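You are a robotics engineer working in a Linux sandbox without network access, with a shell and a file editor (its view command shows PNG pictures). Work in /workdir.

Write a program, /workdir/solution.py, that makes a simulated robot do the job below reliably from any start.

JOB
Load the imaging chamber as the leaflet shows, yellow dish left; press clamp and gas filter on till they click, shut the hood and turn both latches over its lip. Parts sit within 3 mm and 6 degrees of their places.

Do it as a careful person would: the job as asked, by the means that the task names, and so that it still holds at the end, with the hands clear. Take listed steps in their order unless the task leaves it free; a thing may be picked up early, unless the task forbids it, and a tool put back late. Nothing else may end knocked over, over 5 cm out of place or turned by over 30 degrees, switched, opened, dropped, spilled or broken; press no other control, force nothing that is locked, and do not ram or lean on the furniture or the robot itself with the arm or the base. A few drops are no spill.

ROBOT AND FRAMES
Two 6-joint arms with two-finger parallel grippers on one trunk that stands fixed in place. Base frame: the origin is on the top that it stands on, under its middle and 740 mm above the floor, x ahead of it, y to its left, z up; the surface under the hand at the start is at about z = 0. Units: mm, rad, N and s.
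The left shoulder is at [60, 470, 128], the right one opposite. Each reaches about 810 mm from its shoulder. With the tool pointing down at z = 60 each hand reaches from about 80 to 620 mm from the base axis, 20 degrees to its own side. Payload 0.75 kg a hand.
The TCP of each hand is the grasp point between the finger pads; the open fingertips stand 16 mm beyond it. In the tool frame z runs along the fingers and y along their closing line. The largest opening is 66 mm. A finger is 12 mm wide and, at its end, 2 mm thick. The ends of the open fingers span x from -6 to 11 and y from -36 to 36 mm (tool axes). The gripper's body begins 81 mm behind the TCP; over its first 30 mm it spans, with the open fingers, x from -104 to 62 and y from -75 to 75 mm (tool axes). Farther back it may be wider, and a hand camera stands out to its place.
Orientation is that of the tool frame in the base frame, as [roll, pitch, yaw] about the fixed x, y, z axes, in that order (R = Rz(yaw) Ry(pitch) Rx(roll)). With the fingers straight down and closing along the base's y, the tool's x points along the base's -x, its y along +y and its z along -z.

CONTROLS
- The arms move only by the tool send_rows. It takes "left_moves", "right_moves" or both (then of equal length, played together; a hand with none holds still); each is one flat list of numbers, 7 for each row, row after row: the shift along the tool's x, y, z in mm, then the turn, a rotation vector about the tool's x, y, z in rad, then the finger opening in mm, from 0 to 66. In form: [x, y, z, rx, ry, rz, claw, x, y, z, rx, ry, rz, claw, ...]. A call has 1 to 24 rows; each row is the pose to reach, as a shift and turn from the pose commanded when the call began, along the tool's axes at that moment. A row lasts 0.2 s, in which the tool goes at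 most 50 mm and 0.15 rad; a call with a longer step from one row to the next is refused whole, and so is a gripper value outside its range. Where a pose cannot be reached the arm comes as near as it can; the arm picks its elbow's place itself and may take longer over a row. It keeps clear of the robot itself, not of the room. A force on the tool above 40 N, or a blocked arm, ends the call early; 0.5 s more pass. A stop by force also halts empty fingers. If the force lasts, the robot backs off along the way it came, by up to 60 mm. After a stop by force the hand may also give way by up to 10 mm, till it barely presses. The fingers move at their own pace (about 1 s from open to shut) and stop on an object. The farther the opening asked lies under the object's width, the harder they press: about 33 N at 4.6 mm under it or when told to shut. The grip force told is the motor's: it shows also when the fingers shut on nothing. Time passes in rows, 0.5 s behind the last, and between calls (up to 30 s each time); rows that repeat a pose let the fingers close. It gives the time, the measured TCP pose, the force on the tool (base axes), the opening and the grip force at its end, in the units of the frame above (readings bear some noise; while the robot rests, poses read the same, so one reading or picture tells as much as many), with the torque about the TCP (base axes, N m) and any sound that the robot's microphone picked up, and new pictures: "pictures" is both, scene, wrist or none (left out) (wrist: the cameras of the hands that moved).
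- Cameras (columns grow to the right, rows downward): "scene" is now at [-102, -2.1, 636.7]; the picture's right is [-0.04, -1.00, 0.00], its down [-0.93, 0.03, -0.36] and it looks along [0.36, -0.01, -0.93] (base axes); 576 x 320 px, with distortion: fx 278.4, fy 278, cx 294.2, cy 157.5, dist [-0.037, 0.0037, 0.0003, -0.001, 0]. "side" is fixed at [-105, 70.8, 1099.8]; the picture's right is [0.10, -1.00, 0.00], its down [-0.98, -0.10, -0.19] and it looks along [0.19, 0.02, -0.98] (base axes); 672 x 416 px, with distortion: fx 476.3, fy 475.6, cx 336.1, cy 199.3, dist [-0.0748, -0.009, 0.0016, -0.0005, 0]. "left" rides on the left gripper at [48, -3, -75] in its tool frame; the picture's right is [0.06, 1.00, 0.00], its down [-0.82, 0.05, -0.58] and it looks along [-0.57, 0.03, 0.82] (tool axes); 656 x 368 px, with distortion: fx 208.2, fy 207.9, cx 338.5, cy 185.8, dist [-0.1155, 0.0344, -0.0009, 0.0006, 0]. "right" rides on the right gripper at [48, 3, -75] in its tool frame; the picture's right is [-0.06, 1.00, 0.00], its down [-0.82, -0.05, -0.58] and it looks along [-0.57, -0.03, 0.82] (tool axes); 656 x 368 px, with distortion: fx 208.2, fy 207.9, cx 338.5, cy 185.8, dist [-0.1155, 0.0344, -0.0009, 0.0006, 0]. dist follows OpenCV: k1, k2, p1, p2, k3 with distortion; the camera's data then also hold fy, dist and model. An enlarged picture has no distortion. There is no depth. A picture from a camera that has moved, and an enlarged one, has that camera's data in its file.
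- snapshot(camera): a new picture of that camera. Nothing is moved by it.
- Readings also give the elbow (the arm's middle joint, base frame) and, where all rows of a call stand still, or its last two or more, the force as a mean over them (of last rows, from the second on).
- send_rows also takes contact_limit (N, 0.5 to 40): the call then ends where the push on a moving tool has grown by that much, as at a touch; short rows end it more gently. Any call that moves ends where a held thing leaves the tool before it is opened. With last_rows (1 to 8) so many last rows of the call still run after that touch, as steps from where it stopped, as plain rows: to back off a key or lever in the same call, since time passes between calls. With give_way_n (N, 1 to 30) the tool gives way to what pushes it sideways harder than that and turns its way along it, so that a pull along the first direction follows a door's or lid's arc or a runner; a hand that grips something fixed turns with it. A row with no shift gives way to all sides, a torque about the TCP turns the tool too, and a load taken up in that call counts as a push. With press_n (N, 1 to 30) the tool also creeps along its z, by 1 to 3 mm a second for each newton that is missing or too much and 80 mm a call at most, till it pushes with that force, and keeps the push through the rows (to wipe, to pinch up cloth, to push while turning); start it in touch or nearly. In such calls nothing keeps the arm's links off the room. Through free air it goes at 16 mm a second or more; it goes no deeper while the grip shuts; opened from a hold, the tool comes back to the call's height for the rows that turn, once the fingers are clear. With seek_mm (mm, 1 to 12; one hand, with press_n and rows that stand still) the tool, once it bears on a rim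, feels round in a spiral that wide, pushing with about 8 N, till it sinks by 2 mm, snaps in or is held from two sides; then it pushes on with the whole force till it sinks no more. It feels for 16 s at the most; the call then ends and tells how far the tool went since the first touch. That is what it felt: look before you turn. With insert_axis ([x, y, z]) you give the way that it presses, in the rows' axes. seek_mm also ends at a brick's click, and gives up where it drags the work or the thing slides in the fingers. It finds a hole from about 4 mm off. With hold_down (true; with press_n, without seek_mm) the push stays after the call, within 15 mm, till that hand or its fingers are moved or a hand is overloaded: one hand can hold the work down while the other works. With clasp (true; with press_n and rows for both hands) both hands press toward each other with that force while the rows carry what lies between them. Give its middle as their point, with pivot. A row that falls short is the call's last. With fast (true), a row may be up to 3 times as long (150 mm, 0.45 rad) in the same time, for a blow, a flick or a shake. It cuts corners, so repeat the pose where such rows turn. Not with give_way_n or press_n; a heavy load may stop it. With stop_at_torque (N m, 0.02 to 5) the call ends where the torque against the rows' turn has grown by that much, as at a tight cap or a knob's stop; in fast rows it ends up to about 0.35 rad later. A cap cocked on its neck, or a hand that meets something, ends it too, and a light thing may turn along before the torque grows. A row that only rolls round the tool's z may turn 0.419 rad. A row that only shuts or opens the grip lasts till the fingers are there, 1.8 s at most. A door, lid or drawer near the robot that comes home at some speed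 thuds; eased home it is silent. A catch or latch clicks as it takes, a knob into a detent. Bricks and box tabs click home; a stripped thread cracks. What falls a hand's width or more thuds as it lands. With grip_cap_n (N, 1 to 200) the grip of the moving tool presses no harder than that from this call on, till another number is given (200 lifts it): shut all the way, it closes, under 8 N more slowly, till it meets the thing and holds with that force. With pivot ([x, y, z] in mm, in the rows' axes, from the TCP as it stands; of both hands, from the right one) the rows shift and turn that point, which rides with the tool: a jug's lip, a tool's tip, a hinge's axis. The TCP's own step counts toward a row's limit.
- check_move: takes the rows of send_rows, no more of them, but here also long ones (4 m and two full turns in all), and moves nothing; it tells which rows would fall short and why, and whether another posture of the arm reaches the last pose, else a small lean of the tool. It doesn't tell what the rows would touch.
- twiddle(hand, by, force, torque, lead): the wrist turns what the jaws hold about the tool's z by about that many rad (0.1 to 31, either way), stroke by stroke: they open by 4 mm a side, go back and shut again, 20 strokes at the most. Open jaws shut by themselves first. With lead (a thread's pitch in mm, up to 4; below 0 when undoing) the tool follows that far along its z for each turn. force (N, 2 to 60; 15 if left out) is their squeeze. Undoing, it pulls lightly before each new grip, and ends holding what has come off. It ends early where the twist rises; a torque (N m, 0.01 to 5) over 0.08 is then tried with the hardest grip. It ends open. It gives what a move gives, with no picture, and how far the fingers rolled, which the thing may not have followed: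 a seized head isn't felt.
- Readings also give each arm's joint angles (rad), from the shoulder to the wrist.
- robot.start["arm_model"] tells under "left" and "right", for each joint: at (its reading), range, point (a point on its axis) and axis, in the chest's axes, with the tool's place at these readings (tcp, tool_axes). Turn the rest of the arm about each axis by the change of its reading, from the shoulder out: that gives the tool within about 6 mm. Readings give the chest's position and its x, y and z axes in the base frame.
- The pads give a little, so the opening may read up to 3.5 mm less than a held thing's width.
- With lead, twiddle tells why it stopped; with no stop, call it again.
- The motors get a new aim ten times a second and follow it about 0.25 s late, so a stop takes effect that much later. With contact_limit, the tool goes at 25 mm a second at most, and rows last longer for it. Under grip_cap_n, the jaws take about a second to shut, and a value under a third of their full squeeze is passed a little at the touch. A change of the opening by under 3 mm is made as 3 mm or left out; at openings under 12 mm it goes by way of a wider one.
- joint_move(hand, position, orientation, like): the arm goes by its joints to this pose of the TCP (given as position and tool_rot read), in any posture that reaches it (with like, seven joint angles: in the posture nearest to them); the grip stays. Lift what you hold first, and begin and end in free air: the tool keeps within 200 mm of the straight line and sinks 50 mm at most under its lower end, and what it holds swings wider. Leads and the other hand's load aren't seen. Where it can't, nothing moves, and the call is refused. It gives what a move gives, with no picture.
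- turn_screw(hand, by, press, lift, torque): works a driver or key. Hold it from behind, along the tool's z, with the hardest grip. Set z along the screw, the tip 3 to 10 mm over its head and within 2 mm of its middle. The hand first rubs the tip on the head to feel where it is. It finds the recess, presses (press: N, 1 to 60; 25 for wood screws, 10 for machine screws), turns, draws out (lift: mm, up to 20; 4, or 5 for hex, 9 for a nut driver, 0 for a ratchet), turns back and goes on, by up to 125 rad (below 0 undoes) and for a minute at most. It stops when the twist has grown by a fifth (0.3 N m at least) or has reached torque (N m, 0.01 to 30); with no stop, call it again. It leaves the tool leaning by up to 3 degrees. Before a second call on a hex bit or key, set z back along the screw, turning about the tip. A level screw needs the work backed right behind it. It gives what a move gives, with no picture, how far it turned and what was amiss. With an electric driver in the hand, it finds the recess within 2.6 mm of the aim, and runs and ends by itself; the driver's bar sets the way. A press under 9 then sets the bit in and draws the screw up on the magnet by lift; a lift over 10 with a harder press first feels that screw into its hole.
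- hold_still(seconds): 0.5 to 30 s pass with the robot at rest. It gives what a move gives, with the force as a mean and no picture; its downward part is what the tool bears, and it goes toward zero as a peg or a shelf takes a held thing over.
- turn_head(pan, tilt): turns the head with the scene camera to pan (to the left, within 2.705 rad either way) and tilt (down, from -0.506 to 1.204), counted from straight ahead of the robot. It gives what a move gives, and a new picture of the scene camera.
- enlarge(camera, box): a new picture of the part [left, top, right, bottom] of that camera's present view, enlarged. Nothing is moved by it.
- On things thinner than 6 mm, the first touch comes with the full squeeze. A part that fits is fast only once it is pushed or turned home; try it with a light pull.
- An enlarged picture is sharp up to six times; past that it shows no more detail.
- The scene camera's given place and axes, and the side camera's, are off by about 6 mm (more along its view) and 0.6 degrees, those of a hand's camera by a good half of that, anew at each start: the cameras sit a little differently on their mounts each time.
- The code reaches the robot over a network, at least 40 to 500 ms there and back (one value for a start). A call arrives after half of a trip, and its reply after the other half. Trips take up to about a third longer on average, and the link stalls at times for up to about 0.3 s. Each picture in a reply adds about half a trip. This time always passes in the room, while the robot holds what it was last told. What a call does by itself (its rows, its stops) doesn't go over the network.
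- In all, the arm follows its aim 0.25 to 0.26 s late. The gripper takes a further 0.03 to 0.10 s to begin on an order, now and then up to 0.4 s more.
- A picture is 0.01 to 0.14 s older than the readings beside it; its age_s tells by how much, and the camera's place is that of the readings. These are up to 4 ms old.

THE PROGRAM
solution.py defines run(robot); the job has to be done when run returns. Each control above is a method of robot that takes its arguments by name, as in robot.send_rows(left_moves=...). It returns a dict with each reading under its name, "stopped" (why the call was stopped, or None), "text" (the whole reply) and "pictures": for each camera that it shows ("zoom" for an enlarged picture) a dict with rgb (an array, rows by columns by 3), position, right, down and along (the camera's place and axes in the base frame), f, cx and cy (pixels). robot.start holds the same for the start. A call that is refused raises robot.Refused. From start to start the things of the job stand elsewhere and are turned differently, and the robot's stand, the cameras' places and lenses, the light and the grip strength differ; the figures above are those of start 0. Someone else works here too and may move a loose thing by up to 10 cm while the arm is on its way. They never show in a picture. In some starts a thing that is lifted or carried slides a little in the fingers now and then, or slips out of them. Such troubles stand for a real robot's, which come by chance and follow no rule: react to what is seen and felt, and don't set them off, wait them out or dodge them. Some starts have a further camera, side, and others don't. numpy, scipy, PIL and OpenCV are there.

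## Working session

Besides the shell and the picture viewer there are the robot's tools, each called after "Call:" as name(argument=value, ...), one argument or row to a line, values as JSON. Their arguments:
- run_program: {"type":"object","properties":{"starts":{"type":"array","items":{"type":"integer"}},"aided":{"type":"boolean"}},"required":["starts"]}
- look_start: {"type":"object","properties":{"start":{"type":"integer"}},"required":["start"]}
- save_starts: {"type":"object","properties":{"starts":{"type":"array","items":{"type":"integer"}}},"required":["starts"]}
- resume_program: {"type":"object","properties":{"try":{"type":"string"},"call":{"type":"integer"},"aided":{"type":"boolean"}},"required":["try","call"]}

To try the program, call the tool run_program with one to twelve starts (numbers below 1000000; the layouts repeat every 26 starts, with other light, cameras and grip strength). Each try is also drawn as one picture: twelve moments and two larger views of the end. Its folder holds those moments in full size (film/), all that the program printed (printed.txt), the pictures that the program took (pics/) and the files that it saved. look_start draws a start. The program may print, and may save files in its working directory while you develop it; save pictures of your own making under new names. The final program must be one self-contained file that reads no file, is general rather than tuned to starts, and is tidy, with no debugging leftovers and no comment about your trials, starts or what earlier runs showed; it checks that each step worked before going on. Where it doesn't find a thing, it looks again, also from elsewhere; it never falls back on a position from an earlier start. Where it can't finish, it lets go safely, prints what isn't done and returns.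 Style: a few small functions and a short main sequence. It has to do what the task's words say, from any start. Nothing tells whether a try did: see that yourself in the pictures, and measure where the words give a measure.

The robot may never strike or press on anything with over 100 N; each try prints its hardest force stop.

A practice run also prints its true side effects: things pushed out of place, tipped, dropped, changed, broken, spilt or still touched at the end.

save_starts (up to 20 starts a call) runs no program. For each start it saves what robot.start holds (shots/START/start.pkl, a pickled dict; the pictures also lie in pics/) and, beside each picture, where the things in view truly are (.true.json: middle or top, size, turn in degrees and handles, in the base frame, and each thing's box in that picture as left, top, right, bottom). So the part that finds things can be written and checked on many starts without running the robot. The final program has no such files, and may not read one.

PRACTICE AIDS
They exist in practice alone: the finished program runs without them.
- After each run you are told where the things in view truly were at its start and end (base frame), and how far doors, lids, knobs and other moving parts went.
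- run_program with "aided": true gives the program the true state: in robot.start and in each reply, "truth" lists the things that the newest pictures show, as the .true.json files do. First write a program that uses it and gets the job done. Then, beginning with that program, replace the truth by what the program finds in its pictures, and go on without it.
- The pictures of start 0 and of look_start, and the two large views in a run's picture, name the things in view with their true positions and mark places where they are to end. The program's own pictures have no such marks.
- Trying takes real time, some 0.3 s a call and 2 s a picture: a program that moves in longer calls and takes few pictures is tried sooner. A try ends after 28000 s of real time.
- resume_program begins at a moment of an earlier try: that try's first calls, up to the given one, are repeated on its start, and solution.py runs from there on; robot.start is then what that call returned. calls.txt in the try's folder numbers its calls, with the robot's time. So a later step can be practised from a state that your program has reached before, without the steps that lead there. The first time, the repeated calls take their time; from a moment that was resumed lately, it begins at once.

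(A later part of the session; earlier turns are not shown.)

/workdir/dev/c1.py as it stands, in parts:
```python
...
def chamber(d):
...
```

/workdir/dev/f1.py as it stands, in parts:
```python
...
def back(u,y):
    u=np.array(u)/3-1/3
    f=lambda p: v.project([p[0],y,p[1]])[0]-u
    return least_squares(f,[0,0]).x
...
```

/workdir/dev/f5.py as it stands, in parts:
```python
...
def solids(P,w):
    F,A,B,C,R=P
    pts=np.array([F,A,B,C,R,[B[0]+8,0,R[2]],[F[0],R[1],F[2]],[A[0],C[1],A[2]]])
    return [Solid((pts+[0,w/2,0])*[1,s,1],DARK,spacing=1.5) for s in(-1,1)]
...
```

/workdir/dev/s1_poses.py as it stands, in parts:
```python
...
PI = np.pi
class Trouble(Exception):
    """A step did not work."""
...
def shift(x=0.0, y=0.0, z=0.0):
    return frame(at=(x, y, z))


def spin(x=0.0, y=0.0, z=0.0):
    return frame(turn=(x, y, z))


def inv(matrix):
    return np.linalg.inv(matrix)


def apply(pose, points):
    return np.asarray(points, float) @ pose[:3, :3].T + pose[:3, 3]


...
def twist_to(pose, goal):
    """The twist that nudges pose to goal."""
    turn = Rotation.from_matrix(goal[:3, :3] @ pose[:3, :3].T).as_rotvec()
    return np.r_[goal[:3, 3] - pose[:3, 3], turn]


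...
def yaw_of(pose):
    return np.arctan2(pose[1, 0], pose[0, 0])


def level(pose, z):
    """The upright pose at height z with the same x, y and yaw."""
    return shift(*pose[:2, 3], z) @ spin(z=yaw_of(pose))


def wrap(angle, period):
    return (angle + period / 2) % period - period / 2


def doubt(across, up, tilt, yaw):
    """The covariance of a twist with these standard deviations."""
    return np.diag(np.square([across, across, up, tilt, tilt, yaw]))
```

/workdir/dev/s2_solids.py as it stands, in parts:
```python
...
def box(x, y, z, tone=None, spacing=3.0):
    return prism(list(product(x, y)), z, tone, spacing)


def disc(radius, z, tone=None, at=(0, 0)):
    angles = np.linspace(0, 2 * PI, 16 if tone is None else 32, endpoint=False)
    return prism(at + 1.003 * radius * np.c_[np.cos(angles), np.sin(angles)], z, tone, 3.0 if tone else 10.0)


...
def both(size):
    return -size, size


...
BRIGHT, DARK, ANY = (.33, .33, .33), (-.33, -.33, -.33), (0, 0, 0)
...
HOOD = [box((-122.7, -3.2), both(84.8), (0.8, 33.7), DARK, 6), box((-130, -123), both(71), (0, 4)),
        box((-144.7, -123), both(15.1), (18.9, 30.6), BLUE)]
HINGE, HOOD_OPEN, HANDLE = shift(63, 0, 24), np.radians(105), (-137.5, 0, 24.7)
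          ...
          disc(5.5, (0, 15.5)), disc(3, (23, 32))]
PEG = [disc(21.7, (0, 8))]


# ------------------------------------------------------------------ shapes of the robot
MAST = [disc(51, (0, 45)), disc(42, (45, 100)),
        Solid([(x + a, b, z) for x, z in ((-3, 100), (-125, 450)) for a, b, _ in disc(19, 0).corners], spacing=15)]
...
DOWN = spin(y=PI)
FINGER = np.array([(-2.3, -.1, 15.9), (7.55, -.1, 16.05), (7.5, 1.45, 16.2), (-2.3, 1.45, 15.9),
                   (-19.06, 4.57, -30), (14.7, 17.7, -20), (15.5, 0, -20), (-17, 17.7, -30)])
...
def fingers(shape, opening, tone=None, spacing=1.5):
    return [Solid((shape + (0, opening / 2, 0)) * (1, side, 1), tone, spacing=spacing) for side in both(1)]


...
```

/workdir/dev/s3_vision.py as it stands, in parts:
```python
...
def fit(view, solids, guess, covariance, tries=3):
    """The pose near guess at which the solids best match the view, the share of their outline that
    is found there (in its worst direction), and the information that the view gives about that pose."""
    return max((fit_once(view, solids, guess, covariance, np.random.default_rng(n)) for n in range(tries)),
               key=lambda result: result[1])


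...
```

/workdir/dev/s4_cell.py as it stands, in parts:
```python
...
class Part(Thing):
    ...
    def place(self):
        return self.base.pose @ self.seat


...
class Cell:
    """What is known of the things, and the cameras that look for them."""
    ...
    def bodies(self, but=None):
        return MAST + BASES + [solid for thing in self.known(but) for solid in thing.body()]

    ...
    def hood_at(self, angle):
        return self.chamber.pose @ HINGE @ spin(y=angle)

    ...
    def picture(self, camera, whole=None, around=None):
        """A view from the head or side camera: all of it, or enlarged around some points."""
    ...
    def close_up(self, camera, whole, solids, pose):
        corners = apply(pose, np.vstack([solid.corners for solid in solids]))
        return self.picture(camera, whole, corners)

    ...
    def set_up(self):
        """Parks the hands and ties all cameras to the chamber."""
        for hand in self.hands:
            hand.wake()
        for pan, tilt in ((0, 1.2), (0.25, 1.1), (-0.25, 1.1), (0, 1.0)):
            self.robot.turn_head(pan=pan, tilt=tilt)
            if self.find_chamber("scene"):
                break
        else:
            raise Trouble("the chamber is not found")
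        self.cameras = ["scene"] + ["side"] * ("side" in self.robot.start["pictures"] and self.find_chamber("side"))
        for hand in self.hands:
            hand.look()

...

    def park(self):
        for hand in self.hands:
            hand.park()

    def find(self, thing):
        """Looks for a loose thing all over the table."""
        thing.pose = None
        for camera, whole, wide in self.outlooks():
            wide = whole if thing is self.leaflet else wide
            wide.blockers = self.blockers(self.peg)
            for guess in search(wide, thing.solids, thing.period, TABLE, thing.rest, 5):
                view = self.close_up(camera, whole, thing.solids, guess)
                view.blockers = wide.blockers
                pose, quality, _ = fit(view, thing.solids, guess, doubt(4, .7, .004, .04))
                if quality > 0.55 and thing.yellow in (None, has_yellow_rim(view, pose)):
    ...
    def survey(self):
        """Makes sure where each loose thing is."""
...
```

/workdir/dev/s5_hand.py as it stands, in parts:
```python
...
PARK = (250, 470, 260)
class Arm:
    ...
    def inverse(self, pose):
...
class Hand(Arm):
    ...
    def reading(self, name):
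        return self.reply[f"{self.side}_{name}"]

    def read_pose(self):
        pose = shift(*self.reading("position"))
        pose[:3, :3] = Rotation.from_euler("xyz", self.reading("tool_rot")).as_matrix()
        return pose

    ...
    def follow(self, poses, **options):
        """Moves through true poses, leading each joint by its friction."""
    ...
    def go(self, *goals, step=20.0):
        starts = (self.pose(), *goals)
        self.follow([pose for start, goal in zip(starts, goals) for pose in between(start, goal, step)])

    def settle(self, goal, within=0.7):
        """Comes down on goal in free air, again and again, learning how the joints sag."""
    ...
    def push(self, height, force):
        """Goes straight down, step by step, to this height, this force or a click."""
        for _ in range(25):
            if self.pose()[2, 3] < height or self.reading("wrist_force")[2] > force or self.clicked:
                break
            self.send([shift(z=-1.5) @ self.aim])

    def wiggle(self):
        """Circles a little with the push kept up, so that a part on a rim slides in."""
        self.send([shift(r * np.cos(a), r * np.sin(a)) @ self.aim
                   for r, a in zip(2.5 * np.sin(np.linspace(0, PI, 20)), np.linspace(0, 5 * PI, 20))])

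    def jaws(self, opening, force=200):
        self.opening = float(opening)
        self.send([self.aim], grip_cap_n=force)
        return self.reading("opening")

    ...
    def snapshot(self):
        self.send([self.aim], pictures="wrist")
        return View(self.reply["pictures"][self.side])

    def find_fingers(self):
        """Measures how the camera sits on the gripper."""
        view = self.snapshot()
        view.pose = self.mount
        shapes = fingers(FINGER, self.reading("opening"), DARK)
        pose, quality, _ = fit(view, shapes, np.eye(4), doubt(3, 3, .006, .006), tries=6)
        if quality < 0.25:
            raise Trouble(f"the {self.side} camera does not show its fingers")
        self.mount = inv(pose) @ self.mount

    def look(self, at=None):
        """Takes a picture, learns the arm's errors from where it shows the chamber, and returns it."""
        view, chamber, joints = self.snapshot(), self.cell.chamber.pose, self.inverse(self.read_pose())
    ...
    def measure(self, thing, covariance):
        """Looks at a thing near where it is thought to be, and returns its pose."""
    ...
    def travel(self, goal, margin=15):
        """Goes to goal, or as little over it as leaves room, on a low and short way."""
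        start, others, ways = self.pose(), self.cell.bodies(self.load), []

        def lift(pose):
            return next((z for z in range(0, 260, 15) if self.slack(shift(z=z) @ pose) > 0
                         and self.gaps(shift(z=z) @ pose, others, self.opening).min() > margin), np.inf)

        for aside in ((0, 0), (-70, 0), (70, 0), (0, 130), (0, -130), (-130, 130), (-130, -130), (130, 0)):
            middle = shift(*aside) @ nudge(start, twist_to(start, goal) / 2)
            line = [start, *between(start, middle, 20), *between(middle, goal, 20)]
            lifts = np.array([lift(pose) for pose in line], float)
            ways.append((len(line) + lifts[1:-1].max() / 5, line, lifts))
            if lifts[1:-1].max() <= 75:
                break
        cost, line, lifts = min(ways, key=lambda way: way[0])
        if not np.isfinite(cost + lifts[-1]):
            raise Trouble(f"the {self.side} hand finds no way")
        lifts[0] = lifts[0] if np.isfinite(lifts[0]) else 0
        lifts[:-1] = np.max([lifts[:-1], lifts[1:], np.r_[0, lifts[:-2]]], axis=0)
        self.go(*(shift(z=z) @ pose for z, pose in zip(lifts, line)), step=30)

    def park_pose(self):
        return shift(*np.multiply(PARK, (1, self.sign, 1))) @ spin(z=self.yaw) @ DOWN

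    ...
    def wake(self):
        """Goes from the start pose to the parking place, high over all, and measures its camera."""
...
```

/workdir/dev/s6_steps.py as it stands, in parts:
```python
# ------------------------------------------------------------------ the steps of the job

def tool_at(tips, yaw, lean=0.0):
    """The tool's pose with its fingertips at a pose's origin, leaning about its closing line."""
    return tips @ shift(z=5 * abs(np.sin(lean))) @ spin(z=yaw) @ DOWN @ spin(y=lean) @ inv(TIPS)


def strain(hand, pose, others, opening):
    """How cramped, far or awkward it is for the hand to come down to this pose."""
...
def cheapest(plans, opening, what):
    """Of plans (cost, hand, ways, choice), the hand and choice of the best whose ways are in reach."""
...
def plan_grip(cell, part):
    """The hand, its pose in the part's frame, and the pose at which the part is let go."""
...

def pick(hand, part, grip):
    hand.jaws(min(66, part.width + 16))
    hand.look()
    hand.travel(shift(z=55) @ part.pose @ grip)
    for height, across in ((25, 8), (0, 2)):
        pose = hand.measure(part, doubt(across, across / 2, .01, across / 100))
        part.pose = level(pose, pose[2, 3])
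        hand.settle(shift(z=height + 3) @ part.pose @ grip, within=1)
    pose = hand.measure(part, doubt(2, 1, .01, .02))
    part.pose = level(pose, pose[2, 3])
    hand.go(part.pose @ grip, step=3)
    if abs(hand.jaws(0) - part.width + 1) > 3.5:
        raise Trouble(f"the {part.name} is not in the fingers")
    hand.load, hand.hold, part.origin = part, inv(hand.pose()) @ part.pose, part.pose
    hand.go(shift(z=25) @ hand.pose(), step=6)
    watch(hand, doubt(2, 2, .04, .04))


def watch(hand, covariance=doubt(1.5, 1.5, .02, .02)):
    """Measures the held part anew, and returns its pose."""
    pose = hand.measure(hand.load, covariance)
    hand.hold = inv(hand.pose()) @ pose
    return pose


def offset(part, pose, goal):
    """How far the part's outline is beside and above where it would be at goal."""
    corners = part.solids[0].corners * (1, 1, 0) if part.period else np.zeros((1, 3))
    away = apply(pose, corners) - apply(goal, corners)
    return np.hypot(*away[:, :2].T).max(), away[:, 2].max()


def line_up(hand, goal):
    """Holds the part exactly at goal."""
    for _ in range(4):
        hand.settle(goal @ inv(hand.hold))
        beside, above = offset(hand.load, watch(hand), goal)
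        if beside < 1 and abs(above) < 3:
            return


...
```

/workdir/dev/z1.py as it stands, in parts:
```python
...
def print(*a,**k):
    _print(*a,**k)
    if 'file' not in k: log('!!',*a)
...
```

```bash
cd /workdir; for s in 8 9; do grep -v '^clamp\|^gas' runs/030_start$s/printed.txt; echo; done; python3 dev/stats.py runs/030_*
```

```text
trough   l 0 40 |   0.4 -0.1 12.5 t0.1 |  -0.1  0.7  5.2 t0.2 |  -0.4  1.7  1.9 t0.3 d10 F15 |   0.8  0.7  1.8 t2.5 above 4.8 
trough   l 0  3 |  -0.0  0.8 10.3 t0.2 |   0.8  0.8  5.4 t0.2 |   0.4  1.1 -0.2 t0.4 d12 F12 |   0.8  0.8 -0.1 t0.9 above 0.9 
trough   l 1 40 |  -1.4  0.2 10.9 t0.2 |  -1.1  0.0  6.5 t0.0 |  -0.3  0.8  0.0 t0.2 d14 F13 |  -0.2  0.7 -0.0 t0.3 above 0.1 
trough   l 1  3 |  -0.3 -0.2 13.1 t0.2 |  -0.1 -0.4  5.4 t0.2 |  -0.4  1.1 -0.1 t0.3 d12 F13 |  -0.4  0.6 -0.0 t0.3 above 0.3 
trough   l 2 40 |  -1.8 -0.3 11.4 t0.1 |  -1.7  0.5  4.9 t0.3 |  -0.6  1.0  0.1 t0.4 d14 F15 |  -0.6  0.8  0.1 t0.4 above 0.4 
trough   l 2  3 |  -2.3 -0.4 13.0 t0.3 |  -1.3 -0.4  5.7 t0.5 |   0.1  0.9  0.1 t0.4 d15 F14 |  -0.0  0.4 -0.0 t0.3 above 0.3 
trough   l 3 40 |  -2.9 -0.8 11.4 t0.2 |  -1.7 -1.0  7.0 t0.3 |  -0.7  1.0  0.0 t0.4 d15 F13 |  -0.7  0.8  0.1 t0.3 above 0.3 
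trough   l 3  3 |  -3.1 -0.0 12.8 t0.2 |  -2.9  0.8  6.0 t0.1 |  -0.6  1.1  0.5 t0.7 d18 F15 |  -0.7  0.9  0.1 t0.6 above 0.6 
trough   l 1  3 |  -0.8  0.5 12.8 t0.1 |  -0.9  0.2  6.1 t0.0 |  -0.0  0.9  0.3 t0.3 d10 F12 |   0.1  0.5  0.2 t0.1 above 0.2 
carrier  l 0 40 |   0.0 -0.2 14.0 t0.1 |  -0.4 -0.1  4.2 t0.3 |   0.8  0.0  0.4 t0.6 d14 F14 |   0.9 -0.0 -0.2 t0.5 above 0.4 
carrier  l 0  3 |   0.5 -0.8 13.4 t0.2 |   0.7  0.2  4.5 t0.3 |   1.0  0.1  0.2 t0.3 d14 F13 |   0.9 -0.3 -0.2 t0.4 above 0.2 
carrier  l 1 40 |  -1.7 -0.4 11.7 t0.1 |   0.5  0.4  5.4 t0.1 |   1.0  0.9  0.3 t0.2 d12 F14 |   1.0  0.4 -0.3 t0.2 above -0.1 
carrier  l 1  3 |  -1.5 -0.3 11.3 t0.2 |   0.9 -0.1  5.1 t0.1 |   0.6  0.1  2.6 t0.2 d9 F12 |   0.7 -0.1  2.9 t2.1 above 5.5 
carrier  l 2 40 |  -1.9  0.3 11.4 t0.2 |  -0.6 -0.5  6.1 t0.3 |  -0.3 -0.1  0.3 t0.4 d10 F12 |  -0.4 -0.3 -0.0 t0.5 above 0.5 
carrier  l 2  3 |  -1.5 -0.3 11.4 t0.2 |  -1.6 -0.2  6.2 t0.3 |  -0.5  0.2  0.4 t0.6 d14 F14 |  -0.3 -0.2 -0.2 t0.5 above 0.4 
carrier  l 3 40 |  -3.3 -0.5 10.6 t0.3 |  -3.6  0.5  7.0 t0.1 |  -2.7  1.0  4.2 t0.3 d9 F13 |  -3.7  1.0  4.5 t2.7 above 7.8 
carrier  l 3  3 |  -3.1  0.3 13.2 t0.3 |  -2.6  0.3  6.6 t0.2 |  -0.5  0.4  0.3 t0.9 d15 F12 |  -0.4 -0.2 -0.2 t0.6 above 0.6 
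carrier  l 1  3 |  -0.4 -0.5 12.5 t0.2 |  -0.5 -0.2  5.5 t0.3 |   1.0  0.2 -0.0 t0.7 d14 F13 |   0.8 -0.1 -0.1 t0.3 above 0.3 
yellow d r 0 40 |  -0.7  0.1  6.8 t0.4 |  -0.7  0.5  0.8 t0.1 |   1.5  0.6  0.6 t0.6 d10 F13 |   0.9  0.3  0.3 t0.2 above 0.3 
yellow d r 0  3 |  -0.6 -0.1  9.5 t0.2 |   1.0  0.0  5.3 t0.1 |   0.7 -0.1  0.8 t0.3 d10 F13 |   0.6 -0.2  0.7 t0.2 above 0.7 
yellow d r 1 40 |  -1.5  0.2  7.4 t0.6 |  -1.1  0.1  1.3 t0.3 |   0.7  0.1  1.1 t0.3 d10 F16 |   0.7 -0.3  0.6 t0.4 above 0.6 
yellow d r 1  3 |  -1.4 -0.1  9.3 t0.5 |  -0.7  0.8  3.9 t0.1 |   0.1  0.4  1.2 t0.5 d9 F13 |   0.2  0.5  1.1 t0.7 above 1.1 
yellow d r 2 40 |  -1.5  0.3  7.6 t0.3 |  -1.7  0.2  1.4 t0.1 |  -0.9  0.3  1.1 t0.3 d9 F12 |  -0.6  0.4  1.1 t0.1 above 1.1 
yellow d r 2  3 |  -1.8 -0.5  8.7 t0.4 |  -1.4  0.8  1.6 t0.1 |  -1.2  0.9  1.5 t0.6 d12 F12 |  -0.4  0.4  1.1 t0.8 above 1.1 
yellow d r 3 40 |  -3.3 -0.1  9.1 t0.2 |  -2.6 -0.3  4.4 t0.0 |  -1.0 -0.1  1.0 t0.7 d10 F14 |  -0.9  0.1  0.9 t0.6 above 0.9 
yellow d r 3  3 |  -3.0  0.1  8.6 t0.5 |  -1.2  0.2  2.8 t0.4 |  -1.0  0.5  0.9 t1.0 d14 F14 |  -0.9  0.3  0.9 t0.7 above 0.9 
yellow d r 1  3 |  -1.2  0.2  8.3 t0.4 |  -1.0 -0.6  4.0 t0.1 |   0.1 -0.2  0.5 t0.4 d15 F14 |   0.1 -0.3  0.5 t0.4 above 0.5 
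the red dish is not where it was
red dish r 0 40 |  -0.8  0.3  6.9 t0.9 |   0.4  0.7  1.2 t0.0 |   1.2  0.7  0.4 t0.4 d8 F15 |   1.4  0.8  0.1 t0.5 above 0.1 
red dish r 0  3 |  -0.7 -0.3  9.1 t0.2 |  -0.2  0.4  0.9 t0.4 |   0.9  0.4  0.5 t0.2 d8 F12 |   1.0  0.4  0.2 t0.6 above 0.2 
red dish r 1 40 |  -0.8  0.3  7.7 t0.6 |  -1.3 -0.5  3.6 t0.3 |   0.1  0.1  0.4 t0.2 d9 F15 |   0.4  0.0  0.1 t0.3 above 0.1 
red dish r 1  3 |  -0.8 -0.9  9.2 t0.2 |  -0.9 -0.1  1.6 t0.1 |   0.5  0.2  0.1 t0.3 d8 F12 |   0.8  0.3 -0.0 t0.2 above -0.0 
red dish r 2 40 |  -2.1 -0.1  7.1 t0.5 |  -1.6  0.2  1.1 t0.1 |   0.5  0.5  0.5 t0.8 d10 F15 |   0.9  0.5 -0.0 t0.2 above -0.0 
red dish r 2  3 |  -2.5 -0.2  9.7 t0.5 |  -0.5  0.2  2.6 t0.2 |   0.1  0.1  0.1 t0.6 d9 F14 |   0.6  0.3  0.0 t0.2 above 0.0 
red dish r 3 40 |  -3.7  0.0  8.2 t0.4 |  -2.3 -0.1  4.5 t0.2 |   1.0  0.3  0.6 t0.6 d10 F15 |   1.0  0.3 -0.0 t0.2 above -0.0 
red dish r 3  3 |  -2.8 -0.0  8.4 t0.5 |  -1.4  0.2  3.5 t0.2 |   0.3  0.3  0.2 t0.9 d12 F16 |   0.6  0.0 -0.1 t0.0 above -0.1 
red dish r 1  3 |  -1.3  0.1  8.4 t0.4 |  -0.7  0.1  2.7 t0.2 |   1.0 -0.0  0.1 t0.8 d12 F12 |   1.5 -0.2 -0.1 t0.2 above -0.1 
cover of r 0  3 |  -0.1 -0.4  8.9 t0.2 |  -0.2  0.2  2.6 t0.2 |   1.0  1.1  0.0 t0.4 d14 F13 |   1.0  0.9 -0.0 t0.4 above -0.0 
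cover of r 1  3 |  -1.1  0.4  9.4 t0.2 |  -0.6  0.6  4.2 t0.2 |   0.4 -0.3 -0.1 t0.5 d14 F12 |   0.3  0.0  0.2 t0.4 above 0.2 
cover of r 1 40 |  -0.7 -0.5  8.9 t0.2 |  -0.4 -0.3  5.6 t0.3 |   0.8 -0.3 -0.0 t0.7 d12 F12 |   1.3  0.4 -0.2 t0.7 above -0.2 
cover of r 1  3 |  -1.5 -0.1 12.0 t0.2 |  -0.9 -0.1  5.0 t0.1 |   0.2  0.2 -0.3 t0.9 d12 F12 |   0.7  0.3 -0.2 t0.8 above -0.2 
cover of r 0  3 |   0.6 -0.2 11.0 t0.4 |  -0.9  1.0  2.5 t0.3 |   0.8  0.9 -0.4 t0.5 d9 F9 |   0.7  1.4 -0.2 t0.3 above -0.2 
cover of r 1  3 |  -0.9 -0.0  9.6 t0.2 |  -1.4 -0.1  3.1 t0.2 |  -0.3  0.3 -0.3 t0.2 d8 F10 |  -0.1  0.1 -0.2 t0.3 above -0.2 
cover of r 1 40 |  -0.6 -0.4 10.5 t0.1 |  -1.0 -0.2  3.5 t0.1 |  -1.1  0.3 -0.5 t0.3 d8 F8 |  -1.1  0.1 -0.2 t0.2 above -0.2 
cover of r 1  3 |  -0.8 -0.4 11.1 t0.1 |  -1.8 -0.1  2.8 t0.2 |  -0.6  0.4 -0.3 t0.2 d8 F7 |  -0.6  0.5 -0.1 t0.1 above -0.1 

trough   l 0 40 |  -0.6  0.8  9.5 t0.3 |   0.1  0.3  5.5 t0.3 |   0.0  0.7 -0.9 t0.2 d9 F10 |   0.4  0.7 -0.8 t0.6 above -0.0 
trough   l 0  3 |   0.4  0.3 12.7 t0.3 |  -1.0  0.1  3.8 t0.4 |   0.2  0.5 -0.4 t0.1 d9 F12 |   0.3  0.7 -0.6 t0.6 above 0.1 
trough   l 1 40 |  -1.7  0.4 11.1 t0.2 |  -0.5  0.1  5.4 t0.1 |  -0.1  0.4  0.6 t0.2 d10 F12 |  -0.1  0.5  0.7 t0.5 above 1.4 
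trough   l 1  3 |  -0.9 -0.3 13.3 t0.2 |  -0.9 -0.0  4.7 t0.1 |  -0.1  0.7 -0.4 t0.3 d9 F7 |  -0.2  0.8 -0.7 t0.6 above -0.0 
trough   l 2 40 |  -2.0  0.2 11.9 t0.2 |  -1.7  0.6  5.3 t0.3 |  -1.0  0.8 -0.3 t0.3 d10 F8 |  -0.8  1.0 -0.5 t0.6 above 0.2 
trough   l 2  3 |  -2.3 -0.5 12.3 t0.2 |  -1.7  0.2  5.3 t0.2 |  -0.4  0.5 -0.5 t0.4 d9 F11 |  -0.3  0.9 -0.5 t0.6 above 0.1 
trough   l 3 40 |  -3.1  0.7 11.6 t0.2 |  -2.4 -0.1  5.6 t0.5 |  -0.7  0.6  1.1 t0.5 d10 F13 |  -0.7  0.7  0.9 t0.9 above 1.8 
trough   l 3  3 |  -3.1  0.1 11.6 t0.2 |  -2.0  0.4  5.6 t0.1 |  -0.6  0.8 -0.4 t0.5 d10 F11 |  -0.4  1.0 -0.4 t0.5 above 0.1 
trough   l 1  3 |  -1.2  0.2 12.4 t0.2 |  -0.8  0.1  4.2 t0.2 |  -0.3  0.8 -0.6 t0.4 d8 F6 |  -0.2  0.6 -0.6 t0.5 above -0.1 
carrier  l 0 40 |  -0.2  0.6 11.0 t0.1 |   0.6  0.2  5.5 t0.0 |   0.7 -0.2 -0.1 t0.0 d10 F13 |   0.6  0.1 -0.2 t0.1 above -0.1 
carrier  l 0  3 |  -0.3 -0.1 11.9 t0.1 |  -0.2  0.0  4.2 t0.1 |   0.5 -0.3  0.1 t0.1 d9 F12 |   0.5  0.1 -0.2 t0.1 above -0.2 
carrier  l 1 40 |  -1.4 -0.2 11.8 t0.1 |  -0.5 -0.2  4.2 t0.1 |   0.1  0.1 -0.4 t0.2 d9 F13 |   0.3  0.5 -0.3 t0.1 above -0.2 
carrier  l 1  3 |  -0.5  0.4 12.8 t0.0 |  -0.0  0.2  4.1 t0.0 |   0.4 -0.1 -0.0 t0.3 d10 F15 |   0.2  0.3 -0.3 t0.1 above -0.2 
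carrier  l 2 40 |  -2.0 -0.1 10.8 t0.2 |  -1.0 -0.3  4.9 t0.2 |  -0.4 -0.5 -0.2 t0.3 d9 F12 |  -0.2 -0.3 -0.2 t0.1 above -0.0 
carrier  l 2  3 |  -1.9  0.5 11.9 t0.2 |  -1.0  0.2  5.3 t0.1 |  -0.6  0.0 -0.3 t0.3 d10 F15 |  -0.3  0.2 -0.4 t0.2 above -0.2 
carrier  l 3 40 |  -3.1 -0.3 12.5 t0.1 |  -1.4 -0.4  5.9 t0.3 |  -0.7 -0.6 -0.3 t0.6 d10 F11 |  -0.5 -0.4 -0.4 t0.2 above -0.2 
carrier  l 3  3 |  -3.0  0.5 12.4 t0.2 |  -1.6  0.2  5.7 t0.3 |  -0.5 -0.2 -0.0 t0.8 d12 F15 |  -0.3  0.1 -0.4 t0.3 above 0.1 
carrier  l 1  3 |  -1.2  0.1 11.7 t0.1 |  -0.7  0.0  5.1 t0.2 |  -0.4 -0.5  0.0 t0.4 d10 F12 |  -0.4 -0.1 -0.2 t0.1 above -0.0 
yellow d r 0 40 |  -0.5  0.4  6.6 t0.6 |  -0.2 -0.2  0.1 t0.1 |   1.1 -0.6 -0.4 t1.0 d20 F13 |   1.1 -0.4 -0.3 t0.3 above -0.3 
yellow d r 0  3 |   0.0  0.9  5.5 t0.5 |  -0.4 -0.2 -0.5 t0.1 |  -0.4 -0.2 -0.5 t0.1 d2 F-2 |   0.5 -0.2  0.1 t0.3 above 0.1 
yellow d r 1 40 |  -0.8  0.7  8.3 t0.1 |  -0.1  0.8  4.5 t0.2 |   1.5 -0.1  0.0 t0.8 d12 F13 |   1.0  0.0 -0.1 t0.5 above -0.1 
yellow d r 1  3 |  -1.1 -0.3  8.3 t0.1 |  -0.2 -0.4  3.9 t0.2 |   1.1 -0.1 -0.0 t1.0 d15 F13 |   1.1 -0.2 -0.1 t0.6 above -0.1 
yellow d r 2 40 |  -2.4  0.4  7.4 t0.2 |  -1.7  0.3  4.2 t0.1 |   0.2 -0.0  0.3 t0.7 d12 F12 |   0.5  0.3  0.3 t0.7 above 0.3 
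yellow d r 2  3 |  -2.3  0.5  7.9 t0.2 |  -1.0  0.7  4.8 t0.2 |   0.1  0.5  0.2 t0.7 d15 F12 |   0.3  0.3  0.4 t0.7 above 0.4 
yellow d r 3 40 |  -3.4 -0.3  6.6 t0.3 |  -1.1 -0.4  5.6 t0.4 |   0.9 -0.3  0.2 t1.0 d15 F13 |   0.8 -0.2  0.3 t0.9 above 0.3 
yellow d r 3  3 |  -2.3 -0.1  9.6 t0.3 |  -2.5 -0.3  4.2 t0.3 |  -1.3 -0.2  0.3 t0.7 d12 F13 |  -0.4  0.2  0.4 t0.8 above 0.4 
yellow d r 1  3 |  -1.5  0.3  8.3 t0.3 |   0.1  0.5  3.7 t0.2 |   0.9  0.5  0.4 t0.7 d14 F12 |   0.0  0.3  0.3 t0.6 above 0.3 
red dish r 0 40 |  -0.1 -0.0  7.4 t0.2 |   0.1 -0.3  4.0 t0.1 |   1.0  0.1 -0.0 t0.3 d10 F14 |   0.8  0.2 -0.1 t0.2 above -0.1 
red dish r 0  3 |   0.2  0.6  9.0 t0.1 |   0.1  0.1  4.0 t0.1 |   1.0  0.1  0.1 t0.4 d10 F14 |   0.8  0.1 -0.2 t0.2 above -0.2 
red dish r 1 40 |  -0.7  0.5  8.1 t0.3 |  -0.2 -0.3  3.2 t0.1 |   1.0  0.2 -0.1 t0.6 d12 F14 |   0.7  0.2 -0.0 t0.3 above -0.0 
red dish r 1  3 |  -1.2  0.0  8.5 t0.2 |  -0.3  0.0  3.5 t0.0 |   0.7  0.3 -0.0 t0.5 d10 F14 |   0.8  0.3 -0.1 t0.2 above -0.1 
red dish r 2 40 |  -2.1 -0.3  7.8 t0.3 |  -1.5 -0.2  4.1 t0.1 |  -0.0  0.1  0.3 t0.5 d10 F13 |   0.3  0.3 -0.1 t0.1 above -0.1 
red dish r 2  3 |  -2.7  0.0  8.1 t0.4 |  -1.5  0.2  3.5 t0.1 |  -0.4  0.3  0.5 t0.4 d9 F12 |  -0.1  0.4 -0.1 t0.3 above -0.1 
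red dish r 3 40 |  -3.7 -0.2  7.3 t0.2 |  -2.8 -0.5  3.2 t0.2 |  -1.1  0.4 -0.2 t0.4 d10 F12 |  -1.0  0.1 -0.2 t0.2 above -0.2 
red dish r 3  3 |  -3.3  0.2  8.4 t0.2 |  -3.2  0.1  3.3 t0.2 |  -0.8  0.1  0.0 t0.7 d10 F14 |  -0.5  0.1 -0.2 t0.1 above -0.2 
red dish r 1  3 |  -0.9  0.7  8.3 t0.2 |  -0.9  0.5  2.9 t0.2 |   0.3  0.0  0.0 t0.4 d9 F13 |  -0.0  0.1 -0.2 t0.3 above -0.2 
cover of r 0  3 |  -0.4 -0.7  8.7 t0.3 |  -0.1 -0.8  4.0 t0.3 |   0.3 -0.2 -0.6 t0.3 d8 F6 |   0.6 -0.1 -0.5 t0.2 above -0.5 
cover of r 1  3 |  -0.5 -0.5 12.4 t0.2 |  -1.3 -0.7  3.7 t0.2 |  -0.3 -0.4 -0.5 t0.4 d8 F9 |  -0.7 -0.3 -0.5 t0.2 above -0.5 
cover of r 1 40 |  -1.8  0.3  9.1 t0.4 |  -1.0 -0.5  2.3 t0.1 |  -0.2 -0.5 -0.6 t0.3 d8 F9 |   0.2 -0.5 -0.5 t0.3 above -0.5 
cover of r 1  3 |  -1.6  0.3  9.7 t0.1 |  -0.1  0.5  6.4 t0.2 |  -0.7  0.9 -0.4 t0.3 d8 F6 |  -0.5  0.9 -0.6 t0.1 above -0.6 
cover of r 0  3 |  -0.6  0.6  9.9 t0.1 |  -0.2  0.4  1.8 t0.2 |   0.2  0.5 -0.4 t0.0 d6 F10 |   0.3  0.6 -0.7 t0.2 above -0.7 
cover of r 1  3 |  -0.8  0.3 10.3 t0.3 |  -1.7  0.4  1.8 t0.2 |  -1.0  0.4 -0.4 t0.2 d8 F8 |  -0.5  0.6 -0.7 t0.3 above -0.7 
cover of r 1 40 |  -0.8  0.6 11.2 t0.2 |  -0.7 -0.5  4.4 t0.2 |  -0.8 -0.7 -0.4 t0.2 d6 F6 |  -0.6 -0.5 -0.6 t0.2 above -0.6 
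cover of r 1  3 |  -1.3  0.0 10.7 t0.2 |  -0.6  0.1  4.2 t0.4 |  -0.2  0.1 -0.4 t0.3 d8 F7 |   0.1  0.3 -0.5 t0.2 above -0.5 

030_start8 Fmax 26@clamp othe 0.66#0 mark 0.21#491 LEAF 0.98#6 TROU 0.80#7 CARR 0.71#150 DISH 0.00#249 COVE 0.43#386 CLAM 0.70#461 FILT 0.54#529 HOOD 0.79#567 LATC 0.76#575
    seated 0.3/0.4 0.3/0.5 0.3/0.1 0.5/0.1 0.8/-0.1 0.8/-0.2 1.5/0.4 0.2/1.0 | relower {} | ['!! the red dish is not where it was@red dish', 'THUD@shut_hood']
030_start9 Fmax 26@clamp othe 0.61#0 mark 0.56#324 LEAF 0.98#6 TROU 0.63#83 CARR 0.68#112 DISH 0.50#89 COVE 0.54#368 CLAM 0.71#409 FILT 0.59#488 HOOD 0.77#542 LATC 0.47#546
    seated 1.1/0.6 0.6/0.1 0.2/-0.2 0.2/-0.1 0.9/-0.8 0.4/-0.6 0.8/0.2 0.1/-0.5 | relower {} | ['THUD@shut_hood']
```

```bash
cd /workdir; for r in 027_start1 027_start2 027_start5 027_start6 027_start7 030_start8 030_start9 025_start3 025_start4; do echo $r; grep -B1 -A1 'rows 47' runs/$r/log.txt | cut -c1-130 | head -2; grep 'HOOD' runs/$r/log.txt; done
```

```text
027_start1
left t=719 rows 1 at [288.8  21.  158. ] F [ 0.1  0.2 -0.3] open 31.9 
left t=729 rows 47 at [95.3 22.5 60. ] F [ 1.2 -3.7  9.5] open 31.9 
    fit 256 HOOD q=0.76 n=75 d=[0.4 0.1 0.3] [-0.   0.1 -0. ]
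027_start2
left t=754 rows 1 at [284.2  71.1 160. ] F [  6.4 -11.3   2.9] open 31.9 
left t=765 rows 47 at [90.6 71.4 57.3] F [ 0.8  0.3 12.3] open 31.9 
    fit 244 HOOD q=0.72 n=73 d=[ 0.2  0.  -0.1] [-0.   0.5 -0. ]
027_start5
left t=625 rows 1 at [320.2  29.4 161.2] F [  8.3 -17.4   5. ] open 32.0 
left t=636 rows 47 at [125.2  28.4  57.6] F [0.1 0.4 2.7] open 32.0 
    fit 222 HOOD q=0.80 n=73 d=[-0.   0.   0.2] [-0.   0.4 -0. ]
027_start6
left t=614 rows 1 at [288.4  66.1 160.6] F [ 3.7 -7.6  0.9] open 31.8 
left t=625 rows 47 at [92.1 67.6 58.2] F [ 1.  -1.2 10.2] open 31.8 
    fit 208 HOOD q=0.65 n=75 d=[ 0.3 -0.  -0.2] [ 0.   0.5 -0. ]
027_start7
left t=768 rows 1 at [329.   15.9 160.8] F [  5.7 -12.8  -0.2] open 32.0 
left t=780 rows 47 at [135.5  16.   59.5] F [-0.4  0.6  8. ] open 32.0  heard: thud
    fit 224 HOOD q=0.77 n=74 d=[ 0.2  0.1 -0. ] [-0.   0.4 -0. ]
030_start8
left t=1553 rows 1 at [326.5  16.5 161. ] F [  8.2 -16.4   0.5] open 32.0 
left t=1564 rows 47 at [133.7  17.3  57.8] F [-0.1  0.8  4. ] open 32.0  heard: thud
    fit 567 HOOD q=0.79 n=75 d=[0.2 0.1 0.2] [-0.   0.2 -0. ]
030_start9
left t=1562 rows 1 at [289.8  76.3 160.1] F [ 2.5 -5.   6.1] open 32.0 
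left t=1572 rows 47 at [92.7 77.1 60.1] F [-0.3  0.5 11. ] open 32.0  heard: thud
    fit 542 HOOD q=0.77 n=76 d=[ 0.3  0.1 -0.1] [-0.   0.3 -0. ]
025_start3
left t=666 rows 1 at [325.7  17.4 160.1] F [  7.5 -15.    0.5] open 32.0 
left t=677 rows 47 at [130.7  17.8  60.7] F [ 0.7 -1.4  5.5] open 32.0 
    fit 215 HOOD q=0.80 n=75 d=[0.3 0.1 0.3] [-0.   0.4 -0. ]
025_start4
left t=616 rows 1 at [289.1  72.1 158.8] F [ 0.8 -0.9  5.1] open 32.0 
left t=627 rows 47 at [94.2 72.9 56.8] F [2.  1.1 7.9] open 32.0  heard: thud
    fit 206 HOOD q=0.79 n=73 d=[0.1 0.1 0. ] [-0.   0.5 -0.1]
```

```bash
cd /workdir/dev; mkdir -p old/v30; cp s[1-6]_*.py old/v30/; python3 - <<'EOF'
s=open('s5_hand.py').read()
a=s.index('    def wiggle(self):'); b=s.index('    def jaws(')
s=s[:a]+s[b:]
s=s.replace("for _ in range(25):\n            if self.pose()[2, 3] < height","for _ in range(30):\n            if self.pose()[2, 3] < height")
s=s.replace("start, others, ways = self.pose(), self.cell.bodies(self.load), []","start, others, ways = self.pose(), self.cell.bodies(self.load) + CLUTTER, []")
a=s.index('    def park_pose(self):')
s=s[:a]+'''    def park(self):
        """Goes to the parking place, and stands there with a command that is known exactly."""
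        start, goal = self.pose(), shift(*np.multiply(PARK, (1, self.sign, 1))) @ spin(z=self.yaw) @ DOWN
        if np.linalg.norm(twist_to(self.read_pose(), goal)) < 20:
            return
        if self.cell.cameras:
            self.travel(goal)
        else:                                             # nothing is known yet: back and high over all
            self.go(shift(PARK[0] - start[0, 3], 0, max(0, PARK[2] - start[2, 3])) @ start, goal, step=30)
        angles = Rotation.from_matrix(goal[:3, :3]).as_euler("xyz").tolist()
        self.reply = self.robot.joint_move(hand=self.side, position=goal[:3, 3].tolist(), orientation=angles)
        self.aim = goal

'''
s=s.replace('''        """Measures how the camera sits on the gripper."""
        view = self.snapshot()
        view.pose = self.mount
        shapes = fingers(FINGER, self.reading("opening"), DARK)
        pose, quality, _ = fit(view, shapes, np.eye(4), doubt(3, 3, .006, .006), tries=6)
        if quality < 0.25:
            raise Trouble(f"the {self.side} camera does not show its fingers")
        self.mount = inv(pose) @ self.mount
''','''        """Measures how the camera sits on the gripper."""
        for opening in (40, 25, 55):
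            shapes = fingers(FINGER, self.jaws(opening), DARK)
            view = self.snapshot()
            view.pose = self.told_mount
            pose, quality, _ = fit(view, shapes, np.eye(4), doubt(3, 3, .006, .006), tries=6)
            if quality > 0.3:
                self.mount = inv(pose) @ self.told_mount
                return
        raise Trouble(f"the {self.side} camera does not show its fingers")
''')
open('s5_hand.py','w').write(s)

s=open('s2_solids.py').read()
s=s.replace("PEG = [disc(21.7, (0, 8))]\n","PEG = [disc(21.7, (0, 8))]\nCLUTTER = [box(both(900), both(900), (0, 27), spacing=900)]  # where a loose thing may have been put unseen\n")
open('s2_solids.py','w').write(s)

s=open('s4_cell.py').read()
s=s.replace('''        """Parks the hands and ties all cameras to the chamber."""
        for hand in self.hands:
            hand.wake()
''','''        """Ties all cameras to the chamber."""
''').replace('''        for hand in self.hands:
            hand.look()

    def outlooks''','''        for hand in self.hands:
            hand.find_fingers()
            hand.look()

    def outlooks''')
open('s4_cell.py','w').write(s)

s=open('s6_steps.py').read()
a=s.index('def pick('); 
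s=s[:a]+'''def pick(hand, part, grip):
    """Comes down on the part, measuring it on the way, and lifts it."""
    planned = part.pose
    hand.jaws(min(66, part.width + 16))
    hand.look()
    hand.travel(shift(z=55) @ part.pose @ grip)
    for height, across in ((28, 8), (3, 2), (0, 2)):
        pose = hand.measure(part, doubt(across, across / 2, .01, across / 100))
        part.pose = level(pose, pose[2, 3])
        if offset(part, part.pose, planned)[0] > 20:
            raise Trouble(f"the {part.name} has been moved")
        if height:
            hand.settle(shift(z=height) @ part.pose @ grip, within=1)
    hand.go(part.pose @ grip, step=3)
    if abs(hand.jaws(0) - part.width + 1) > 3.5:
        raise Trouble(f"the {part.name} is not in the fingers")
    hand.load, hand.hold, part.origin = part, inv(hand.pose()) @ part.pose, part.pose
    hand.go(shift(z=25) @ hand.pose(), step=6)
    watch(hand, doubt(2, 2, .04, .04))


def watch(hand, covariance=doubt(1.5, 1.5, .02, .02)):
    """Measures the held part anew, and returns its pose."""
    pose = hand.measure(hand.load, covariance)
    hand.hold = inv(hand.pose()) @ pose
    return pose


def offset(part, pose, goal):
    """How far the part's outline is beside and above where it would be at goal."""
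    corners = part.solids[0].corners * (1, 1, 0) if part.period else np.zeros((1, 3))
    away = apply(pose, corners) - apply(goal, corners)
    return np.hypot(*away[:, :2].T).max(), away[:, 2].max()


def line_up(hand, goal):
    """Holds the part exactly at goal."""
    for _ in range(4):
        hand.settle(goal @ inv(hand.hold))
        beside, above = offset(hand.load, watch(hand), goal)
        if beside < 1 and abs(above) < 3:
            return


def lower(hand, part, goal):
    """Lowers the part to goal and tells whether it got home. Only one that is nearly home is pressed hard."""
    tool = goal @ inv(hand.hold)
    hand.clicked = False
    hand.go(shift(z=part.entry / 2) @ tool, step=1.3)
    hand.push(tool[2, 3] - 0.3, 14)
    if part.clicks and hand.pose()[2, 3] < tool[2, 3] + 4:
        with suppress(Trouble):
            hand.push(tool[2, 3] - 5, 35)
    hand.go(hand.pose())
    return hand.clicked if part.clicks else offset(part, watch(hand), goal)[1] < 1.5


def set_down(hand, part, goal):
    """Carries the part over its place and lowers it, aiming a little differently each time it catches."""
    hand.travel(shift(z=part.entry + 20) @ goal @ inv(hand.hold))
    watch(hand, doubt(3, 3, .05, .05))
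    hand.settle(shift(z=part.entry + 15) @ goal @ inv(hand.hold), within=1.5)
    for out, aside in AIMS:
        aim = shift(*apply(spin(z=hand.inverse(hand.pose())[0]), (out, aside, 0))) @ goal
        watch(hand)
        line_up(hand, shift(z=part.entry + 4) @ aim)
        if lower(hand, part, aim):
            return
        hand.go(shift(z=part.entry + 10) @ goal @ inv(hand.hold), step=3)
    raise Trouble(f"the {part.name} does not go into its place")


def let_go(hand, width):
    hand.load = None
    hand.jaws(min(66, width + 9))
    hand.go(hand.pose() @ shift(z=-25), step=5)


def load(cell, part):
    """Puts a part in its place, and makes sure by its click or by a picture that it sits there."""
    cell.survey()
    hand, (grip, goal) = plan_grip(cell, part)
    pick(hand, part, grip)
    set_down(hand, part, goal)
    part.pose = part.place()
    let_go(hand, part.width)
    if not part.clicks:
        part.pose = hand.measure(part, doubt(2, 2, .03, .02))
        beside, above = offset(part, part.pose, part.place())
        if beside > 3 or above > 2:
            raise Trouble(f"the {part.name} does not sit in its place")
    part.pose, part.fixed = level(part.pose, part.place()[2, 3]), True


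def hood_angle(cell, view, guesses):
    """Measures how far the hood stands open."""
    hinge, covariance = cell.hood_at(0), doubt(.5, .5, .003, .003)
    covariance[3:, 3:] += np.outer(hinge[:3, 1], hinge[:3, 1]) * 0.08 ** 2
    pose, quality, _ = max((fit(view, HOOD, cell.hood_at(angle), covariance) for angle in guesses),
                           key=lambda result: result[1])
    if quality < 0.35:
        raise Trouble("the hood is not found")
    turned = inv(hinge) @ pose
    angle = np.arctan2(turned[0, 2], turned[0, 0])
    angle = HOOD_OPEN if angle > HOOD_OPEN - 0.07 else max(0, angle)
    cell.hood.pose = cell.hood_at(angle)
    return angle


def shut_hood(cell):
    """Holds the handle so lightly that it swivels in the fingers, and eases the hood home."""
    def grip(angle, lean):
        handle = shift(*apply(cell.hood_at(angle), HANDLE))
        return handle @ tool_at(shift(), yaw_of(cell.chamber.pose), lean * angle / HOOD_OPEN) @ shift(z=6)

    view = cell.close_up("scene", cell.picture("scene"), [box(both(130), both(90), (0, 170))], cell.chamber.pose)
    view.blockers = MAST
    start, others, plans = hood_angle(cell, view, np.linspace(HOOD_OPEN, 0, 10)), cell.bodies(cell.hood), []
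    for hand, lean in product(cell.hands, np.radians((0, -8, -16))):
        way = [grip(angle, lean) for angle in (start, 0)]
        plans.append((sum(strain(hand, pose, others, 40) for pose in way), hand, [[pose] for pose in way], lean))
    hand, lean = cheapest(plans, 40, "the hood")
    hand.jaws(50)
    hand.travel(shift(z=45) @ grip(start, lean))
    for height in (15, 0):
        hand.look()
        hand.settle(shift(z=height) @ grip(start, lean), within=1)
    if abs(hand.jaws(0, force=10) - 29) > 4:
        raise Trouble("the hood's handle is not in the fingers")
    hand.follow([grip(angle, lean) for angle in np.radians(np.r_[102:15:-3, 15:7:-1, 7:-1.2:-.25]) if angle < start])
    cell.hood.pose = cell.hood_at(0)
    let_go(hand, 30)
    hand.go(shift(z=40) @ hand.pose())
    if hood_angle(cell, hand.look(cell.hood), [0]) > 0.02:
        raise Trouble("the hood is not shut")


def turn_latch(cell, latch, by):
    """Turns a latch about its axis, with the hand leaning away from the hood."""
    start, others, plans = shift(*latch.pose[:3, 3]) @ spin(z=yaw_of(cell.chamber.pose)), cell.bodies(latch), []

    def grip(share, yaw, lean):
        return start @ shift(z=40) @ spin(y=-lean) @ tool_at(shift(), yaw + share * by)

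    def share_turned():
        turn = yaw_of(inv(start) @ hand.measure(latch, doubt(.5, .5, .005, .3)))
        latch.pose = start @ spin(z=turn)
        return wrap(turn / by - 0.5, 2) + 0.5

    for hand, yaw, lean in product(cell.hands, both(PI / 2), np.radians((0, 3, 6))):
        way = [grip(share, yaw, lean) for share in (0, .5, 1)]
        plans.append((sum(strain(hand, pose, others, 14) for pose in way), hand, [way], (yaw, lean)))
    hand, choice = cheapest(plans, 16, f"the {latch.name}")
    hand.jaws(40)
    hand.travel(shift(z=45) @ grip(0, *choice))
    share = share_turned()
    hand.jaws(16)
    for height in (22, 12):
        hand.look()
        hand.settle(shift(z=height) @ grip(share, *choice))
    hand.go(grip(share, *choice), step=3)
    if abs(hand.jaws(0) - 6) > 3:
        raise Trouble(f"the {latch.name} is not in the fingers")
    hand.follow([grip(share, *choice) for share in np.linspace(share, 1.02, 20)])
    latch.pose = start @ spin(z=by)
    let_go(hand, 6)
    if share_turned() < 0.95:
        raise Trouble(f"the {latch.name} is not turned home")


def recover(hand):
    """Frees the hand after a step that failed. A part that it still holds is put back."""
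    part = hand.load
    if part and hand.jaws(0) > part.width - 5:
        hand.travel(shift(z=part.entry + 10) @ part.origin @ inv(hand.hold))
        hand.settle(shift(z=part.entry + 10) @ part.origin @ inv(hand.hold))
        watch(hand)
        line_up(hand, shift(z=part.entry + 4) @ part.origin)
        hand.push((part.origin @ inv(hand.hold))[2, 3] - 5, 14)
        hand.go(hand.pose())
        part.pose = part.origin
    let_go(hand, hand.reading("opening"))


def attempt(cell, step, *details):
    """Tries a step a few times, each time from the parking places, and tells whether it worked."""
    for tried in range(5):
        try:
            if tried:
                recover(cell.busy)
            cell.park()
            step(cell, *details)
            return True
        except (Trouble, cell.robot.Refused) as trouble:
            print(trouble)
    return False


def run(robot):
    cell = Cell(robot)
    steps = [("find the chamber", Cell.set_up),
             *((f"load the {part.name}", load, part) for part in cell.parts),
             ("shut the hood", shut_hood),
             *((f"turn the {latch.name}", turn_latch, latch, by) for latch, by in zip(cell.latches, both(PI / 2)))]
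    while steps and attempt(cell, *steps[0][1:]):
        steps.pop(0)
    if steps:
        print("Not done:", ", ".join(name for name, *_ in steps))
        attempt(cell, lambda cell: recover(cell.busy))
    if not attempt(cell, Cell.park):
        print("Not done: clear the hands")
'''
s=s.replace('''# ------------------------------------------------------------------ the steps of the job
''','''# ------------------------------------------------------------------ the steps of the job

# Where to aim beside a place, in turn: away from the shoulder and sideways. A pressing hand drifts outward.
AIMS = ((-1.2, 0), (-2, .4), (-.5, -.4), (-1.2, 1), (-1.2, -1), (0, .4), (-2.5, -.4))

''')
open('s6_steps.py','w').write(s)
EOF
```

```text
(no output)
```

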